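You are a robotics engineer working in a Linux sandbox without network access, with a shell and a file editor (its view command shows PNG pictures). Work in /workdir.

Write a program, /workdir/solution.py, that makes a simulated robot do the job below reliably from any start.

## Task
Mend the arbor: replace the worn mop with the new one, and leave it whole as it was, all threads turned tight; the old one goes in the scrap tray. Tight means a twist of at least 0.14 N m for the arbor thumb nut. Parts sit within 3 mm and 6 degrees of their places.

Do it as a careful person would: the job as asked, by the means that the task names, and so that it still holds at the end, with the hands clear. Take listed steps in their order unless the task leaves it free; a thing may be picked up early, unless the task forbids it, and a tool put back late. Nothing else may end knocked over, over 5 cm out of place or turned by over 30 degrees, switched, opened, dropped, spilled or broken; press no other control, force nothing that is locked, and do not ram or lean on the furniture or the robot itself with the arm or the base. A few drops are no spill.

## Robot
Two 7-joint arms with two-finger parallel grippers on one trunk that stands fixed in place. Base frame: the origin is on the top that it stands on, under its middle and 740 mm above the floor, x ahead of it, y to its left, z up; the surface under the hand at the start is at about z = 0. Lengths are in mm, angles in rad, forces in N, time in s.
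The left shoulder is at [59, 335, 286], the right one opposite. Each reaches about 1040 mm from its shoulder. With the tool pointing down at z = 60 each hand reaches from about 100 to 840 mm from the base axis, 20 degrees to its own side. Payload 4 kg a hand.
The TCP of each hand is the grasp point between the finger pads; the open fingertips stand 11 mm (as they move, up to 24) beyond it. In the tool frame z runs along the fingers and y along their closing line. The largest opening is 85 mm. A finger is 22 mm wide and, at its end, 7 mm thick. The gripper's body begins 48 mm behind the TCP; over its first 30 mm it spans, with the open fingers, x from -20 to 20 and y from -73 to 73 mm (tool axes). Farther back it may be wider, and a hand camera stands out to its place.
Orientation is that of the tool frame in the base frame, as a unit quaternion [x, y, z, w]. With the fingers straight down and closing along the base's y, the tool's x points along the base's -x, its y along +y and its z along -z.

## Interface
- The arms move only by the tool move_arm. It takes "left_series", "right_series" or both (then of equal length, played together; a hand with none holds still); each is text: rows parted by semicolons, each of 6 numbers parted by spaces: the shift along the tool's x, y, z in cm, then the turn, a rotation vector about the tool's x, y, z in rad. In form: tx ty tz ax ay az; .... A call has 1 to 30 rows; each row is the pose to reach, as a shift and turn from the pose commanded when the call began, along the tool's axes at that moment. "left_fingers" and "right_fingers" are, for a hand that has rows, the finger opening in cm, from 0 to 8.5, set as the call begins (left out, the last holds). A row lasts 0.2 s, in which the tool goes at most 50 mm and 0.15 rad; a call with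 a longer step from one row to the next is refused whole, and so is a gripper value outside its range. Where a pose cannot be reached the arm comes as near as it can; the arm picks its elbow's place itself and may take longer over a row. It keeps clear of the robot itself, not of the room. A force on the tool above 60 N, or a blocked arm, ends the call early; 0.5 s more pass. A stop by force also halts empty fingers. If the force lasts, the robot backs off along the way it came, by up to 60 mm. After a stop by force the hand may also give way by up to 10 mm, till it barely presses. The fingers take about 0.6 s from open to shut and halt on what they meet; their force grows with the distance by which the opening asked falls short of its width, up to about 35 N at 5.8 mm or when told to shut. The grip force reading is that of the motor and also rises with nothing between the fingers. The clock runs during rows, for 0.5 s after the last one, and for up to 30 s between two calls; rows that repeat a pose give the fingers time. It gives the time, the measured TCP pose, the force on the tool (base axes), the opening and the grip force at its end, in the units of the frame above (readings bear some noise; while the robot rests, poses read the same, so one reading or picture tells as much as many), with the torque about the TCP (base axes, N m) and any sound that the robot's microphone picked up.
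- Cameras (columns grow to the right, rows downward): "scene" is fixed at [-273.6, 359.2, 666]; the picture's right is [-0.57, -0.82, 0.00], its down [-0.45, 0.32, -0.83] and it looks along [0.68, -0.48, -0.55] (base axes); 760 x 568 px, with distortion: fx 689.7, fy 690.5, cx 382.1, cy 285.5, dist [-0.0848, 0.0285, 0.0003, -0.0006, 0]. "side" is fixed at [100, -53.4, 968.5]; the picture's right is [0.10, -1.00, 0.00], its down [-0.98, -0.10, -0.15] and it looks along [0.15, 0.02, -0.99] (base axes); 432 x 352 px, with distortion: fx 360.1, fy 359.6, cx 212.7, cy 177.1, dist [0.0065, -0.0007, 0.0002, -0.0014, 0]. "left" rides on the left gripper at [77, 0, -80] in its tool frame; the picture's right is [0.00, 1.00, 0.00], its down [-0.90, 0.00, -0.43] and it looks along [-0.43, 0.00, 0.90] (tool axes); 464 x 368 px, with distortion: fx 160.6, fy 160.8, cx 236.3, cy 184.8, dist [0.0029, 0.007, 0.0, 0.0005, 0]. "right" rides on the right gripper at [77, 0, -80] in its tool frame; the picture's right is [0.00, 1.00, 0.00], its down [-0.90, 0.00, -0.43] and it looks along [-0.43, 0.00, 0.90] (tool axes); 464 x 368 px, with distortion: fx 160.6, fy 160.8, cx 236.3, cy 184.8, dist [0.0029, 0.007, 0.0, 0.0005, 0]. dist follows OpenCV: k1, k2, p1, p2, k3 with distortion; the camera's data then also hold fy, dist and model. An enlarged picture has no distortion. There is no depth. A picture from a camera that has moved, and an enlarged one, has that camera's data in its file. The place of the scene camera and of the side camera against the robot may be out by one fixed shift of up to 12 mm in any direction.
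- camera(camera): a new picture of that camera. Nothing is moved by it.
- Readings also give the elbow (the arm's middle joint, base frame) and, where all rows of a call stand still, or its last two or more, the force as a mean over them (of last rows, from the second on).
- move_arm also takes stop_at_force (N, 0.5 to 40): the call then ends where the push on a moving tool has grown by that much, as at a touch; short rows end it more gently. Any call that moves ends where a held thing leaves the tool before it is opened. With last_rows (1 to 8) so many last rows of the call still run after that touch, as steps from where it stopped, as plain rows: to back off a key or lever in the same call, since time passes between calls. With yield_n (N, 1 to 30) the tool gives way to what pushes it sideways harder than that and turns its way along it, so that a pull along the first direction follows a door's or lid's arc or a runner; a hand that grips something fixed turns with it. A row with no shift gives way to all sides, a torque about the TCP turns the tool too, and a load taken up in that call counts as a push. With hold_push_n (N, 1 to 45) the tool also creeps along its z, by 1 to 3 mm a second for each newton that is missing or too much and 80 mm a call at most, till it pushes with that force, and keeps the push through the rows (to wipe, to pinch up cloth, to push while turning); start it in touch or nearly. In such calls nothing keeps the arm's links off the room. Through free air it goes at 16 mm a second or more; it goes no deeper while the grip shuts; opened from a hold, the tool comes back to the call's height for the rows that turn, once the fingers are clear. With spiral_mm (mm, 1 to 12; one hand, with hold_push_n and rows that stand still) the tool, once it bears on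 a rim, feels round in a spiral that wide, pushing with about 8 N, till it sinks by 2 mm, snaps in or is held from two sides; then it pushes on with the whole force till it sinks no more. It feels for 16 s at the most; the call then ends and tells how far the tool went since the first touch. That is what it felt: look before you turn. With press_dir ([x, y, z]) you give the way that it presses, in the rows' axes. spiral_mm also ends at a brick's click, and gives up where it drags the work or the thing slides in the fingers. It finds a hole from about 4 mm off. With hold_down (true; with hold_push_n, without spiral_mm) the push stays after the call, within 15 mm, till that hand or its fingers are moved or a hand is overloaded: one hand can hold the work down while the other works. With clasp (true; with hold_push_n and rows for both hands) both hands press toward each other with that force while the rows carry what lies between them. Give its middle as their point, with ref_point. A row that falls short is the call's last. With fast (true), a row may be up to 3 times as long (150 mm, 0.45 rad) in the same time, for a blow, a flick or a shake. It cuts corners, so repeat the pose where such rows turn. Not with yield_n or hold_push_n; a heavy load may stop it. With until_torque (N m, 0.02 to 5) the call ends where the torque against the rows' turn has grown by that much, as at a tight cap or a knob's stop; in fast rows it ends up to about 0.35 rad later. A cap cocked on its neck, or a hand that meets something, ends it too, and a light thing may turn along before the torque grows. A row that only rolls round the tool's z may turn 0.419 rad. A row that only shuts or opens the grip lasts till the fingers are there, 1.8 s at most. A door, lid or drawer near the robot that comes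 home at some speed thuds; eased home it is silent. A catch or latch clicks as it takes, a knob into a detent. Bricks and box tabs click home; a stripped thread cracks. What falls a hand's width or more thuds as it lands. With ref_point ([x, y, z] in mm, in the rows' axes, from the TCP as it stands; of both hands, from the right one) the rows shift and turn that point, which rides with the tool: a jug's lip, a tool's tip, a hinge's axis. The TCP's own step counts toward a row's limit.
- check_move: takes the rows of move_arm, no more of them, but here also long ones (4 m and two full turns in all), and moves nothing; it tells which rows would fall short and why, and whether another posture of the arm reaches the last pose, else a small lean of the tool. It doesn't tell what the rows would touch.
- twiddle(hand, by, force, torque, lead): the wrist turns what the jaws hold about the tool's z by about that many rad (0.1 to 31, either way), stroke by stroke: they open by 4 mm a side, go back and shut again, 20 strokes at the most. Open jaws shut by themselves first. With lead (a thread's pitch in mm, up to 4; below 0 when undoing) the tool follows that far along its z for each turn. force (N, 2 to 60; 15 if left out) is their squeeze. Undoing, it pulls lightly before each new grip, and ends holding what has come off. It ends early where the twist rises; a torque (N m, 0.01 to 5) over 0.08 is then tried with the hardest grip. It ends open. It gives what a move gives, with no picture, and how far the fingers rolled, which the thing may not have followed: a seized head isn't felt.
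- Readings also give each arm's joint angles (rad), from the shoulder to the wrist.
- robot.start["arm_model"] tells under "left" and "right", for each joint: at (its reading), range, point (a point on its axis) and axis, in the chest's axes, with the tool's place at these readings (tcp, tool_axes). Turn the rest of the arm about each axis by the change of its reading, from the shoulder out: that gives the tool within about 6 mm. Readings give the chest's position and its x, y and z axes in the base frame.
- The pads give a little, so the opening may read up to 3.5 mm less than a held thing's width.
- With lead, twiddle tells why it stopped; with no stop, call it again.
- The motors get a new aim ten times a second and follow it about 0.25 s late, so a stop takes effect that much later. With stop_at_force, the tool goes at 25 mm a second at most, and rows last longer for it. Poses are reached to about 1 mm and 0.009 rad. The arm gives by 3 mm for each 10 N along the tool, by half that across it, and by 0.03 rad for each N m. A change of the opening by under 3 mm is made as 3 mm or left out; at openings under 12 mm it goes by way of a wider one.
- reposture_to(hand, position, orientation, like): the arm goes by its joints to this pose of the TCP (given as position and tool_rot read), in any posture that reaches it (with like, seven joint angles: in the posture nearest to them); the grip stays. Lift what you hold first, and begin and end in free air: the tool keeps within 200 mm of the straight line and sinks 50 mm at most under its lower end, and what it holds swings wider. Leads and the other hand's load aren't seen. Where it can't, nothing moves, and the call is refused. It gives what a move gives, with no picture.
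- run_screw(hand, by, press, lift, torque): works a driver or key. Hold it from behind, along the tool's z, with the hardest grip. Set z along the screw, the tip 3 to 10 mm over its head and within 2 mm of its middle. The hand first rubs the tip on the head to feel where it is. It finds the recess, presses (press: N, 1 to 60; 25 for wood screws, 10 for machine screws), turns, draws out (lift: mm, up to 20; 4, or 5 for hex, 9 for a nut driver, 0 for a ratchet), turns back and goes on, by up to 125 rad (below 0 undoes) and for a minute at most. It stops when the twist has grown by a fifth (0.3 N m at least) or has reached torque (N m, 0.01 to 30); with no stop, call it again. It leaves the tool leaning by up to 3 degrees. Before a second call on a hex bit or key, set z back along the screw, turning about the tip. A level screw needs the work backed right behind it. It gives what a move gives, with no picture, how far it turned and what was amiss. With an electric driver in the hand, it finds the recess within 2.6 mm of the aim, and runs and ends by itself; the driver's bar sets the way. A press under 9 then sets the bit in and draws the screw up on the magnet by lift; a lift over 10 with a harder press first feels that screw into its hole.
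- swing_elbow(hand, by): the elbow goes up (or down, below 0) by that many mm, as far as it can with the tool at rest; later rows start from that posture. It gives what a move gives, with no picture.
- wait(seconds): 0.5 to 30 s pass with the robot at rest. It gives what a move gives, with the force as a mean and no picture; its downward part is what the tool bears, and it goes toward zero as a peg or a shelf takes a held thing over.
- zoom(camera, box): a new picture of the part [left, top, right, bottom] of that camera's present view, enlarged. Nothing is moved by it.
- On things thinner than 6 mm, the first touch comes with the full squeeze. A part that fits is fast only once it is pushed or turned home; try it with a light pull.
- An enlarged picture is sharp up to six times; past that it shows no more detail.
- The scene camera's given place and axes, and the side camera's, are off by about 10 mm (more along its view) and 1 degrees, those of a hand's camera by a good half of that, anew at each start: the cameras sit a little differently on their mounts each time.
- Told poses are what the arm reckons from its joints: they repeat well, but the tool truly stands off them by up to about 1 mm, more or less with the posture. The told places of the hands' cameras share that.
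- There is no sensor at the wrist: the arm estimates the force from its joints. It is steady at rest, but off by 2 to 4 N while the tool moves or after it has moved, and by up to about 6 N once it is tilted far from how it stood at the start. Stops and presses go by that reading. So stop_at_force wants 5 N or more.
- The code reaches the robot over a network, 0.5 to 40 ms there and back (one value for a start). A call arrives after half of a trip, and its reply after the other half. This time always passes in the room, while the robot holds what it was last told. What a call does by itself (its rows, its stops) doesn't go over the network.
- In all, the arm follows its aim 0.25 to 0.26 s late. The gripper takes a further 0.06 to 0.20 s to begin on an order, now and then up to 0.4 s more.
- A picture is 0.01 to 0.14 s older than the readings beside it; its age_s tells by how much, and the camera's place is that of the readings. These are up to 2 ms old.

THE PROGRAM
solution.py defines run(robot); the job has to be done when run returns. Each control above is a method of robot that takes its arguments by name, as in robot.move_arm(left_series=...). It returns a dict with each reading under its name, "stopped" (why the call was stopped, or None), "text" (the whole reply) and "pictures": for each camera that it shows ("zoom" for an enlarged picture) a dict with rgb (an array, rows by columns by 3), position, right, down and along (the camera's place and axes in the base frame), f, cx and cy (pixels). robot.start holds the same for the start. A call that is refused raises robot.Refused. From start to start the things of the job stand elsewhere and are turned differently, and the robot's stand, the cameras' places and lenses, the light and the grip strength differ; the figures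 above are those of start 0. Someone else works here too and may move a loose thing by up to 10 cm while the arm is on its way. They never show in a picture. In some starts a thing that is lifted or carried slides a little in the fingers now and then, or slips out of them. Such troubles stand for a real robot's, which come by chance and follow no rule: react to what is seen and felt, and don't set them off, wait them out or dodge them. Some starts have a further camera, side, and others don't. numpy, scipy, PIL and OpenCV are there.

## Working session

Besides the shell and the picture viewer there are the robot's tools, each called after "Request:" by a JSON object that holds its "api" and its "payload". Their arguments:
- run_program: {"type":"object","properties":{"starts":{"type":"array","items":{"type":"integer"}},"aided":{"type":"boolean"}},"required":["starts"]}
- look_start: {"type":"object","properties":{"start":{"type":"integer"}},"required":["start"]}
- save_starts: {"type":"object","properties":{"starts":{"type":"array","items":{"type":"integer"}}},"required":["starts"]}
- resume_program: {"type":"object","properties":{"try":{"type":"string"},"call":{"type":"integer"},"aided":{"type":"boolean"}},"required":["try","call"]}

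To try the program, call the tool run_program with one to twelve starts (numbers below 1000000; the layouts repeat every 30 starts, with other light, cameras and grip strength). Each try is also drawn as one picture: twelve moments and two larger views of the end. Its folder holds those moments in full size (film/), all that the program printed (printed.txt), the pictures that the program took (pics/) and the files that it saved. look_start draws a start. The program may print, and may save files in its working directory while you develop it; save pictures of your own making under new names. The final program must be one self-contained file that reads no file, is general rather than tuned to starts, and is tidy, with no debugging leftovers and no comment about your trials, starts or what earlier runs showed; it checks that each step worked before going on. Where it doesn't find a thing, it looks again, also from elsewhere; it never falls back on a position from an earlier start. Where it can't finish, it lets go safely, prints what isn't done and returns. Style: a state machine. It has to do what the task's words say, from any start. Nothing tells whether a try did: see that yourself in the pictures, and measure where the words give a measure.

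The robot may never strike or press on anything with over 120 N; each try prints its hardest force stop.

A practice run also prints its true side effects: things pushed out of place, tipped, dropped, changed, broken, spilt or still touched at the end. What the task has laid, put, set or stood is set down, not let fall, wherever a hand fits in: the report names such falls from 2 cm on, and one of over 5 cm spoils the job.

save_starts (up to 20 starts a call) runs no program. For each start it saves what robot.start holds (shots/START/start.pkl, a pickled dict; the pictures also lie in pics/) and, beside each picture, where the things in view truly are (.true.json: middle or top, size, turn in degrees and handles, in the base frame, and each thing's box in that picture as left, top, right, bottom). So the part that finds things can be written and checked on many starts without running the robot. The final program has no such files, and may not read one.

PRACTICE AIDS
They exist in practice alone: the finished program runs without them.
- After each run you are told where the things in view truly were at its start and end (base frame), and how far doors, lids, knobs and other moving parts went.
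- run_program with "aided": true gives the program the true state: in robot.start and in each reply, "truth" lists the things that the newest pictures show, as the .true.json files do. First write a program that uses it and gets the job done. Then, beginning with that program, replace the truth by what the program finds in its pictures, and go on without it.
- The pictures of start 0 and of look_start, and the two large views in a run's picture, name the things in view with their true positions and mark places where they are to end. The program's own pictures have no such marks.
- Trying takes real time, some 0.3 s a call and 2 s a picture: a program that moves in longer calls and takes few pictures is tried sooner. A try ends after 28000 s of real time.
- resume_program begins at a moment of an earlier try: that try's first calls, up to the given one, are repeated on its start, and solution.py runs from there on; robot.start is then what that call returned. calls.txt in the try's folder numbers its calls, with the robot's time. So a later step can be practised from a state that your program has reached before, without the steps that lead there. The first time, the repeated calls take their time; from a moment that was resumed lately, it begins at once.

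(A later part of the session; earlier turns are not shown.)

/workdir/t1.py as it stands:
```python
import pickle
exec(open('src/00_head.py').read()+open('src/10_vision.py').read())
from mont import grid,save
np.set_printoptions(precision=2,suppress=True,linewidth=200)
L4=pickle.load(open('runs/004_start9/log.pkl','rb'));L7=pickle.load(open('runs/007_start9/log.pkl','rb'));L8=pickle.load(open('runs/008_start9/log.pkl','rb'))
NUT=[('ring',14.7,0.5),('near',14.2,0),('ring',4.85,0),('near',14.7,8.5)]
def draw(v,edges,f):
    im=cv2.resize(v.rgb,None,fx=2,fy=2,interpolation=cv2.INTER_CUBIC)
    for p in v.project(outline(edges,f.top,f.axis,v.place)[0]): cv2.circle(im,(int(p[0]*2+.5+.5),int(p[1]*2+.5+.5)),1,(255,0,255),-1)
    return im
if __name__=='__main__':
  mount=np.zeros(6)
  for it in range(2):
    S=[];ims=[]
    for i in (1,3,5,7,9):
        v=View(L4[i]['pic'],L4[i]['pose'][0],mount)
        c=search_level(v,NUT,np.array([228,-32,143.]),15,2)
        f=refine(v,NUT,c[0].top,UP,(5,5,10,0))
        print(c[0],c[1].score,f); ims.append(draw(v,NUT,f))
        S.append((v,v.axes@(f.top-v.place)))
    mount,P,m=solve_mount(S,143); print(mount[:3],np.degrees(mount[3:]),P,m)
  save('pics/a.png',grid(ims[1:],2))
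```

```bash
cd /workdir; ls; cat src/00_head.py src/10_vision.py
```

```text
chk.py
explib.py
mont.py
pics
runs
shots
showlog.py
solution.py
src
start0
summ.py
t1.py
t2.py
import math
from collections import namedtuple

import cv2
import numpy as np
from scipy.optimize import least_squares
from scipy.spatial.transform import Rotation

# ---------------------------------------------------------------- geometry

UP = np.array([0.0, 0.0, 1.0])
CAMERA_PLACE = np.array([77.0, 0.0, -80.0])         # nominal, in the tool frame
CAMERA_AXES = np.array([[0.0, 1.0, 0.0],            # right, down, along
                        [-0.9027, 0.0, -0.4303],
                        [-0.4303, 0.0, 0.9027]])


def unit(v):
    return np.asarray(v, float) / np.linalg.norm(v)


def rotation(vector):
    return Rotation.from_rotvec(vector).as_matrix()


def lean(axis):
    """The angle of an axis against the vertical, in degrees."""
    return math.degrees(math.acos(min(1.0, abs(axis[2]))))


def tool_axes(yaw, normal=UP):
    """The tool pointing against `normal`; at yaw 0 its camera is on the robot's side."""
    upright = rotation(UP * yaw) @ np.diag([-1.0, 1.0, -1.0])
    hinge = np.cross(UP, normal)
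    sine = np.linalg.norm(hinge)
    if sine < 1e-6:
        return upright
    return rotation(hinge / sine * math.atan2(sine, normal[2])) @ upright


def at(xy, z):
    return np.array([xy[0], xy[1], z], float)


class View:
    """An undistorted hand-camera picture and the tool pose that it was taken from."""

    def __init__(self, picture, tcp, mount):
        told = np.array([picture["right"], picture["down"], picture["along"]])
        self.rgb = picture["rgb"]
        self.focal = picture["f"]
        self.principal = np.array([picture["cx"], picture["cy"]])
        self.tcp = np.array(tcp, float)
        self.tool = Rotation.from_matrix(told.T @ CAMERA_AXES).as_matrix()
        self.set_mount(mount)

    def set_mount(self, mount):
        self.place, self.axes = camera_pose(self.tcp, self.tool, mount)

    def project(self, points):
        local = (np.asarray(points) - self.place) @ self.axes.T
        return self.principal + self.focal * local[..., :2] / np.maximum(local[..., 2:], 1.0)

    def scale(self, point):
        """Pixels per mm at a point."""
        return self.focal / ((point - self.place) @ self.axes[2])

    def top_view(self, corner, shape, z, cell):
        """The picture laid on the level plane z: rows run along x, columns along y."""
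        i, j = np.mgrid[:shape[0], :shape[1]]
        plane = np.stack([corner[0] + i * cell, corner[1] + j * cell, np.full(i.shape, z)], -1)
        pixels = self.project(plane).astype(np.float32)
        image = self.rgb.astype(np.float32)
        shrink = cell * self.scale(plane[shape[0] // 2, shape[1] // 2])
        if shrink > 1.3:
            image = cv2.GaussianBlur(image, (0, 0), min(3.0, 0.4 * shrink))
        top = cv2.remap(image, pixels, None, cv2.INTER_LINEAR, borderMode=cv2.BORDER_REPLICATE)
        return top, self.shows(pixels)

    def shows(self, pixels):
        return np.all((pixels >= 1) & (pixels <= np.array(self.rgb.shape[1::-1]) - 2), -1)


def camera_pose(tcp, tool, mount):
    """Place and axes of the hand camera; `mount` is its shift and turn off the nominal."""
    return tcp + tool @ (CAMERA_PLACE + mount[:3]), CAMERA_AXES @ rotation(mount[3:]).T @ tool.T


# ---------------------------------------------------------------- finding round parts by their edges

Fit = namedtuple("Fit", "top axis score")


def outline(edges, top, axis, eye):
    """Points and tangents of the edges of a round part, as seen from `eye`.

    An edge is (kind, radius, depth under the top face): a whole "ring", the "near" or
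    "far" half of one, or the two "sides" of the wall between two depths.
    """
    towards = eye - top
    front = unit(towards - axis * (towards @ axis) + 1e-6)
    side = np.cross(axis, front)
    points, tangents = [], []
    for kind, radius, depth in edges:
        if kind == "sides":
            depths = np.arange(depth[0], depth[1], 0.7)[:, None]
            for sign in (-1, 1):
                points.append(top + sign * radius * side - depths * axis)
                tangents.append(np.tile(axis, (len(depths), 1)))
            continue
        start, span = {"ring": (0, 360), "near": (-75, 150), "far": (100, 160)}[kind]
        count = int(np.clip(radius * 8, 48, 120) * span / 360)
        angle = np.radians(start + span * (np.arange(count) + 0.5) / count)[:, None]
        points.append(top - depth * axis + radius * (np.cos(angle) * front + np.sin(angle) * side))
        tangents.append(np.cos(angle) * side - np.sin(angle) * front)
    return np.vstack(points), np.vstack(tangents)


def edge_field(image, blur):
    """Edge strength (0 to 1) times the doubled edge direction, as a complex number a pixel."""
    tone = cv2.GaussianBlur(np.log(image.astype(np.float32) + 12), (0, 0), blur)
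    across = cv2.Sobel(tone, cv2.CV_32F, 1, 0) / 8
    down = cv2.Sobel(tone, cv2.CV_32F, 0, 1) / 8
    field = np.sum((across + 1j * down) ** 2, -1)
    size = np.abs(field)
    floor = max(0.04 / blur, 2.5 * math.sqrt(np.percentile(size, 35)))
    return field / (size + 1e-9) * (size / (size + floor ** 2))


def search_level(view, edges, around, reach, count=1):
    """The likeliest places of an upright part whose top lies level with `around`."""
    radius = max(edge[1] for edge in edges)
    cell = max(0.3, 1.0 / view.scale(around), reach / 250)
    points, tangents = outline(edges, around, UP, view.place)

    def on_plane(p):
        rays = p - view.place
        return (view.place + rays * (around[2] - view.place[2]) / rays[:, 2:] - around)[:, :2] / cell

    spots = on_plane(points)
    along = on_plane(points + 0.1 * tangents) - spots
    normal = (along[:, 0] - 1j * along[:, 1]) / np.hypot(*along.T)
    half = int(np.abs(spots).max()) + 2
    kernel = np.zeros((2 * half + 1,) * 2, complex)
    np.add.at(kernel, tuple((np.round(spots).astype(int) + half).T), normal ** 2 / len(spots))

    size = int(reach / cell) + half
    corner = around[:2] - size * cell
    top, seen = view.top_view(corner, (2 * size + 1,) * 2, around[2], cell)
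    field = edge_field(top, 1.0) * seen
    score = sum(cv2.filter2D(f.astype(np.float32), -1, k.astype(np.float32))
                for f, k in ((field.real, kernel.real), (field.imag, kernel.imag)))
    score = cv2.GaussianBlur(score, (0, 0), max(0.6, 0.025 * radius / cell))[half:-half, half:-half]
    found = []
    for _ in range(count):
        i, j = np.unravel_index(score.argmax(), score.shape)
        found.append(Fit(at(corner + (np.array([i, j]) + half) * cell, around[2]), UP, float(score[i, j])))
        cv2.circle(score, (int(j), int(i)), int(max(3.0, 0.3 * radius) / cell), -1.0, -1)
    return found


def refine(view, edges, top, axis, freedom, slack=1.0, visible=None):
    """Pull the part's outline onto the picture's edges.

    `freedom` holds how far (mm) the top may go along the base's x, y and z, and how far (rad)
    the axis may lean; `slack` is how far (mm) the outline may be off to begin with.
    """
    if not hasattr(view, "field"):
        view.field = edge_field(view.rgb, 1.0)
    top, axis = np.array(top, float), unit(axis)
    stiffness = 1.0 / np.maximum(np.array([*freedom, freedom[3]]), 1e-5) ** 2
    moved = np.zeros(5)
    score = 0.0
    for spread in np.r_[np.geomspace(max(1.0, slack * view.scale(top)), 0.9, 9), 0.9, 0.9]:
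        points, tangents = outline(edges, top, axis, view.place)
        pixels = view.project(points)
        keep = view.shows(pixels) & (visible(points) if visible else True)
        if keep.sum() < 0.4 * len(points):
            return Fit(top, axis, 0.0)
        points, tangents, pixels = points[keep], tangents[keep], pixels[keep]
        along = view.project(points + 0.05 * tangents) - pixels
        normal = along[:, ::-1] * [1, -1] / np.hypot(*along.T)[:, None]

        offsets = np.linspace(-2.5, 2.5, 21) * spread
        probes = (pixels[:, None] + offsets[None, :, None] * normal[:, None]).astype(np.float32)
        found = (cv2.remap(view.field.real, probes, None, cv2.INTER_LINEAR)
                 + 1j * cv2.remap(view.field.imag, probes, None, cv2.INTER_LINEAR))
        match = np.maximum(0, (found * (normal[:, :1] - 1j * normal[:, 1:]) ** 2).real)
        score = float(match[:, 10].mean())
        pull = match ** 2 * np.exp(-0.5 * (offsets / spread) ** 2)
        weight = pull.max(1)
        error = (pull @ offsets) / (pull.sum(1) + 1e-6)

        hinges = [unit(np.cross(axis, [0.3, 1, 0.1]))]
        hinges.append(np.cross(axis, hinges[0]))
        motions = [np.broadcast_to(e, points.shape) for e in np.eye(3)]
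        motions += [np.cross(hinge, points - top) for hinge in hinges]
        slope = np.stack([((view.project(points + 0.01 * m) - pixels) * normal).sum(1) / 0.01
                          for m in motions], 1)
        weighted = slope.T * weight / (10 * spread ** 2)
        step = np.linalg.solve(weighted @ slope + np.diag(stiffness),
                               weighted @ (1.6 * error) - stiffness * moved)
        moved += step
        top = top + step[:3]
        axis = rotation(step[3] * hinges[0] + step[4] * hinges[1]) @ axis
    return Fit(top, axis, score)


def solve_mount(sightings, height):
    """The camera's mount and the place of one fixed point, from views of that point.

    A sighting is (view, the point in that camera's axes). Returns the mount, the point and
    the miss of each sighting in mm.
    """
    def misses(x):
        out = []
        for view, seen in sightings:
            place, axes = camera_pose(view.tcp, view.tool, x[:6])
            miss = axes @ (at(x[6:], height) - place) - seen
            ray = unit(seen)
            out.append(miss - 0.9 * ray * (miss @ ray))
        return np.array(out)

    def residuals(x):
        return np.r_[misses(x).ravel() / 0.25, x[:3] / 12, x[3:6] / 0.02]

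    view, seen = sightings[0]
    first = np.r_[np.zeros(6), (view.place + view.axes.T @ seen)[:2]]
    x = least_squares(residuals, first, loss="soft_l1", x_scale=[1, 1, 1, 0.01, 0.01, 0.01, 1, 1]).x
    return x[:6], at(x[6:], height), np.linalg.norm(misses(x), axis=1)
```

```bash
cd /workdir; cat explib.py; cat solution.py; cat showlog.py mont.py t2.py; ls runs shots/0; nproc
```

```text
import numpy as np, cv2, pickle, math
from scipy.spatial.transform import Rotation as R
np.set_printoptions(precision=2,suppress=True,linewidth=200)
DOWN=np.diag([-1.,1,-1])
def down(yaw): return R.from_euler('z',yaw,degrees=True).as_matrix()@DOWN
def proj(p,X):
    d=np.array(X,float)-p['position']
    z=d@p['along']
    return np.array([p['cx']+p['f']*(d@p['right'])/z,p['cy']+p['f']*(d@p['down'])/z])
class B:
    def __init__(s,robot):
        s.r=robot; s.last=robot.start; s.log=[]
    def pose(s,h='left'):
        return np.array(s.last[h+'_position']),R.from_quat(s.last[h+'_tool_rot']).as_matrix()
    def call(s,name,quiet=False,**k):
        r=getattr(s.r,name)(**k)
        if 'left_position' in r:
            s.last=r
            if not quiet:
                extra=[l for l in r['text'].split('\n') if not l.startswith(('time','left_','right_','chest','left joints','right joints'))]
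                p,M=s.pose()
                print(name,{a:b for a,b in k.items() if 'series' not in a},'t',r['time'],p,'rot',R.from_matrix(M@DOWN.T).as_rotvec(degrees=True),'F',r['left_wrist_force'],'M',r['left_moment'],'gap',r['left_finger_gap'],r['left_finger_force'],'j7',r['left_joint angles'][6],'|',r['stopped'],extra)
        return r
    def goto(s,P,M=None,h='left',step=45,hold=0,fingers=None,**k):
        p0,M0=s.pose(h)
        if M is None: M=M0
        d=M0.T@(np.array(P,float)-p0); w=R.from_matrix(M0.T@M).as_rotvec()
        n=max(1,math.ceil(np.linalg.norm(d)/step),math.ceil(np.linalg.norm(w)/0.14))
        if n+hold>30:
            s.goto((p0+P)/2,M0@R.from_rotvec(w/2).as_matrix(),h,step,0,fingers,**k)
            return s.goto(P,M,h,step,hold,None,**k)
        rows=[np.r_[d/10,w]*min(i+1,n)/n for i in range(n+hold)]
        k[h+'_series']=';'.join(' '.join('%.4f'%v for v in r) for r in rows)
        if fingers is not None: k[h+'_fingers']=fingers/10
        return s.call('move_arm',**k)
    def grip(s,mm,h='left'):
        return s.call('move_arm',**{h+'_series':'0 0 0 0 0 0',h+'_fingers':mm/10})
    def pic(s,tag,cam='left',X=None,half=None):
        if X is None:
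            r=s.r.camera(camera=cam); p=r['pictures'][cam]
        else:
            c=s.campose(cam)
            u=proj(c,X); z=(np.array(X)-c['position'])@c['along']; hp=half*c['f']/z
            H,W=c['rgb'].shape[:2]
            box=[int(max(0,u[0]-hp*W/H)),int(max(0,u[1]-hp)),int(min(W,u[0]+hp*W/H)),int(min(H,u[1]+hp))]
            r=s.r.zoom(camera=cam,box=box); p=r['pictures']['zoom']
        s.log.append(dict(tag=tag,pic=p,pose=s.pose(),last={a:b for a,b in s.last.items() if a not in('pictures','arm_model')},truth=r.get('truth')))
        return r
    def campose(s,cam):
        if cam not in('left','right'): return s.r.start['pictures'][cam]
        c=dict(s.c0[cam]); p,M=s.pose(cam)
        c['position']=p+M@c['position']
        for a in('right','down','along'): c[a]=M@c[a]
        return c
    def init(s):
        s.c0={}
        for cam in('left','right'):
            pics=s.r.start['pictures']
            c=dict(pics[cam] if cam in pics else s.r.camera(camera=cam)['pictures'][cam]); p,M=s.pose(cam)
            c['position']=M.T@(c['position']-p)
            for a in('right','down','along'): c[a]=M.T@c[a]
            s.c0[cam]=c
        print(s.c0['left']['position'],s.c0['left']['along'],s.c0['left']['right'])
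    def dump(s): pickle.dump(s.log,open('log.pkl','wb'))
import numpy as np, cv2, pickle, math
from scipy.spatial.transform import Rotation as R
np.set_printoptions(precision=2,suppress=True,linewidth=200)
DOWN=np.diag([-1.,1,-1])
def down(yaw): return R.from_euler('z',yaw,degrees=True).as_matrix()@DOWN
def proj(p,X):
    d=np.array(X,float)-p['position']
    z=d@p['along']
    return np.array([p['cx']+p['f']*(d@p['right'])/z,p['cy']+p['f']*(d@p['down'])/z])
class B:
    def __init__(s,robot):
        s.r=robot; s.last=robot.start; s.log=[]
    def pose(s,h='left'):
        return np.array(s.last[h+'_position']),R.from_quat(s.last[h+'_tool_rot']).as_matrix()
    def call(s,name,quiet=False,**k):
        r=getattr(s.r,name)(**k)
        if 'left_position' in r:
            s.last=r
            if not quiet:
                extra=[l for l in r['text'].split('\n') if not l.startswith(('time','left_','right_','chest','left joints','right joints'))]
                p,M=s.pose()
                print(name,{a:b for a,b in k.items() if 'series' not in a},'t',r['time'],p,'rot',R.from_matrix(M@DOWN.T).as_rotvec(degrees=True),'F',r['left_wrist_force'],'M',r['left_moment'],'gap',r['left_finger_gap'],r['left_finger_force'],'j7',r['left_joint angles'][6],'|',r['stopped'],extra)
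        return r
    def goto(s,P,M=None,h='left',step=45,hold=0,fingers=None,**k):
        p0,M0=s.pose(h)
        if M is None: M=M0
        d=M0.T@(np.array(P,float)-p0); w=R.from_matrix(M0.T@M).as_rotvec()
        n=max(1,math.ceil(np.linalg.norm(d)/step),math.ceil(np.linalg.norm(w)/0.14))
        if n+hold>30:
            s.goto((p0+P)/2,M0@R.from_rotvec(w/2).as_matrix(),h,step,0,fingers,**k)
            return s.goto(P,M,h,step,hold,None,**k)
        rows=[np.r_[d/10,w]*min(i+1,n)/n for i in range(n+hold)]
        k[h+'_series']=';'.join(' '.join('%.4f'%v for v in r) for r in rows)
        if fingers is not None: k[h+'_fingers']=fingers/10
        return s.call('move_arm',**k)
    def grip(s,mm,h='left'):
        return s.call('move_arm',**{h+'_series':'0 0 0 0 0 0',h+'_fingers':mm/10})
    def pic(s,tag,cam='left',X=None,half=None):
        if X is None:
            r=s.r.camera(camera=cam); p=r['pictures'][cam]
        else:
            c=s.campose(cam)
            u=proj(c,X); z=(np.array(X)-c['position'])@c['along']; hp=half*c['f']/z
            H,W=c['rgb'].shape[:2]
            box=[int(max(0,u[0]-hp*W/H)),int(max(0,u[1]-hp)),int(min(W,u[0]+hp*W/H)),int(min(H,u[1]+hp))]
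            r=s.r.zoom(camera=cam,box=box); p=r['pictures']['zoom']
        s.log.append(dict(tag=tag,pic=p,pose=s.pose(),last={a:b for a,b in s.last.items() if a not in('pictures','arm_model')},truth=r.get('truth')))
        return r
    def campose(s,cam):
        if cam not in('left','right'): return s.r.start['pictures'][cam]
        c=dict(s.c0[cam]); p,M=s.pose(cam)
        c['position']=p+M@c['position']
        for a in('right','down','along'): c[a]=M@c[a]
        return c
    def init(s):
        s.c0={}
        for cam in('left','right'):
            pics=s.r.start['pictures']
            c=dict(pics[cam] if cam in pics else s.r.camera(camera=cam)['pictures'][cam]); p,M=s.pose(cam)
            c['position']=M.T@(c['position']-p)
            for a in('right','down','along'): c[a]=M.T@c[a]
            s.c0[cam]=c
        print(s.c0['left']['position'],s.c0['left']['along'],s.c0['left']['right'])
    def dump(s): pickle.dump(s.log,open('log.pkl','wb'))
def tr(b,r=None,names=('nut','polishing')):
    r=r or b.last
    print('   TRUTH',[(t['name'][-6:],t['centre'],t['yaw'],t['tilt']) for t in r['truth'] if any(n in t['name'] for n in names) and 'board' not in t['name']])
def run(robot):
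    b=B(robot); b.call('wait',seconds=0.5); b.init()
    robot.camera(camera='left')
    def turn(a,n=2,**k):
        b.call('move_arm',quiet=True,left_series=';'.join(f'0 0 0 0 0 {a*min(i,n)/n}' for i in range(1,n+4)),**k)
        r=b.last; T={t['name']:t for t in r['truth']}
        print('%6.2f'%a,'yaw %.1f'%R.from_matrix(b.pose()[1]@DOWN.T).as_rotvec(degrees=True)[2],b.pose()[0],r['left_wrist_force'],'Mz',r['left_moment'][2],'nut',T['arbor thumb nut']['yaw'],T['arbor thumb nut']['centre'],'base',T['polishing arbor']['yaw'],r['stopped'],[l for l in r['text'].split('\n') if not l.startswith(('time','left_','right_','chest','left joints','stopped'))])
    for i in range(12): turn(-0.06)
    turn(-0.6,6)
    turn(0.4,6)
    for i in range(26): turn(0.06)
    for i in range(3): turn(-0.06)
    # weight
    for i in range(9):
        b.call('move_arm',left_series='0 0 -0.1 0 0 0;'*3+'0 0 -0.1 0 0 0'); tr(b)
import pickle,sys,cv2,numpy as np
from mont import grid,save
L=pickle.load(open(sys.argv[1]+'/log.pkl','rb'))
idx=eval(sys.argv[2]) if len(sys.argv)>2 else range(len(L))
W=int(sys.argv[3]) if len(sys.argv)>3 else 464
ims=[]
for i in idx:
    if i>=len(L): break
    im=L[i]['pic']['rgb']; im=cv2.resize(im,(W,int(W*im.shape[0]/im.shape[1])),interpolation=cv2.INTER_AREA).copy()
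    cv2.putText(im,f"{i} {L[i]['tag']}",(5,20),0,.6,(255,255,0),2); ims.append(im)
save('pics/log.png',grid(ims,max(1,1900//W)))
import pickle,numpy as np,cv2,sys
def load(s): return pickle.load(open(f'shots/{s}/start.pkl','rb'))
def grid(ims,nc):
    h=max(i.shape[0] for i in ims);w=max(i.shape[1] for i in ims)
    nr=(len(ims)+nc-1)//nc
    o=np.zeros((nr*h,nc*w,3),np.uint8)
    for k,i in enumerate(ims):
        r,c=divmod(k,nc);o[r*h:r*h+i.shape[0],c*w:c*w+i.shape[1]]=i
    return o
def save(n,im): cv2.imwrite(n,im[:,:,::-1])
if __name__=='__main__':
    for nm,rg in (('a',range(0,15)),('b',range(15,30))):
        ims=[]
        for s in rg:
            im=cv2.resize(load(s)['pictures']['scene']['rgb'],None,fx=.65,fy=.65,interpolation=cv2.INTER_AREA).copy()
            cv2.putText(im,str(s),(5,25),0,.8,(255,255,0),2);ims.append(im)
        save(f'pics/scene_{nm}.png',grid(ims,4))
        ims=[]
        for s in rg:
            im=load(s)['pictures']['left']['rgb'].copy()
            cv2.putText(im,str(s),(5,25),0,.8,(255,255,0),2);ims.append(im)
        save(f'pics/left_{nm}.png',grid(ims,4))
exec(open('t1.py').read().split("if __name__")[0])
from scipy.signal import find_peaks
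mount=np.r_[-1.2,-1.04,-0.9,np.radians([0.86,1.12,0])]
def resp(v,edge,f):
    pts,tg=outline([edge],f.top,f.axis,v.place); px=v.project(pts); al=v.project(pts+.05*tg)-px; n=al[:,::-1]*[1,-1]/np.hypot(*al.T)[:,None]
    im=cv2.GaussianBlur(np.log(v.rgb.astype(np.float32)+12),(0,0),.6)
    g=lambda p:cv2.remap(im,p[None].astype(np.float32),None,cv2.INTER_LINEAR)[0]
    return np.linalg.norm(g(px+.5*n)-g(px-.5*n),axis=1).mean()
def prof(v,f,R,H):
    for kind in('near','far'):
        rs=np.arange(2,R+2,.05); y=np.array([resp(v,(kind,r,0),f) for r in rs]); pk=find_peaks(y,prominence=.015)[0]
        print('   ',kind,[(round(rs[i],2),round(float(y[i]),2)) for i in pk])
    ds=np.arange(0,H+4,.1); y=np.array([resp(v,('near',R,d),f) for d in ds]); pk=find_peaks(y,prominence=.015)[0]
    print('    depth',[(round(ds[i],2),round(float(y[i]),2)) for i in pk])
np.set_printoptions(legacy='1.25')
NUT=[('ring',14.65,0.5),('near',14.1,0),('ring',4.7,0),('near',14.65,8.8)]
FL=[('ring',15.65,.6),('near',15.1,0),('ring',4.85,0),('far',4.3,.6)]
CO=[('ring',9.85,.6),('near',9.3,0),('ring',4.85,0),('far',4.3,.6),('near',9.85,15.5)]
MOP=[('ring',9.7,0),('ring',4.6,0),('ring',14.6,0),('ring',19.5,0),('far',27,0.5)]
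SP=[('ring',2.95,0),('sides',4,(1.5,10)),('near',4,19.2)]
ims=[]
for nm,l,E,P,R,H in (('nut',L7[3],NUT,(350,40,14),14.7,14),('nuth',L7[0],NUT,(228,-32,188),14.7,14),('col',L7[9],CO,(351,-41,16),10,16),('colh',L7[7],CO,(228,-32,178),10,16),('fl',L7[15],FL,(364,-116,8),16,8),('flh',L7[13],FL,(228,-32,173),16,8),
     ('worn',L7[16],MOP,(228,-32,104),28,14),('wornh',L7[19],MOP,(228,-32,182.5),28,14),('new',L8[6],MOP,(228,-32,104),28,14),('newh',L8[4],MOP,(227,-32,159),28,14),('sp',L7[22],SP,(228,-32,140),4,40),('sp',L8[6],SP,(228,-32,140),4,30)):
    v=View(l['pic'],l['pose'][0],mount); c=search_level(v,E,np.array(P,float),8,2); f=refine(v,E,c[0].top,UP,(5,5,0,0)); f2=refine(v,E,c[0].top,UP,(5,5,10,0))
    print(nm,l['pose'][0],c[0].top,round(c[0].score,2),round(c[1].score,2),f.top,f.score,f2.top); prof(v,f,R,H); ims.append(cv2.resize(draw(v,E,f),None,fx=.5,fy=.5,interpolation=cv2.INTER_AREA))
save('pics/a.png',grid(ims,4))
runs:
003_start9
004_start9
005_start9
006_start9
007_start9
008_start9
009_start9

shots/0:
pics
start.pkl
2
```

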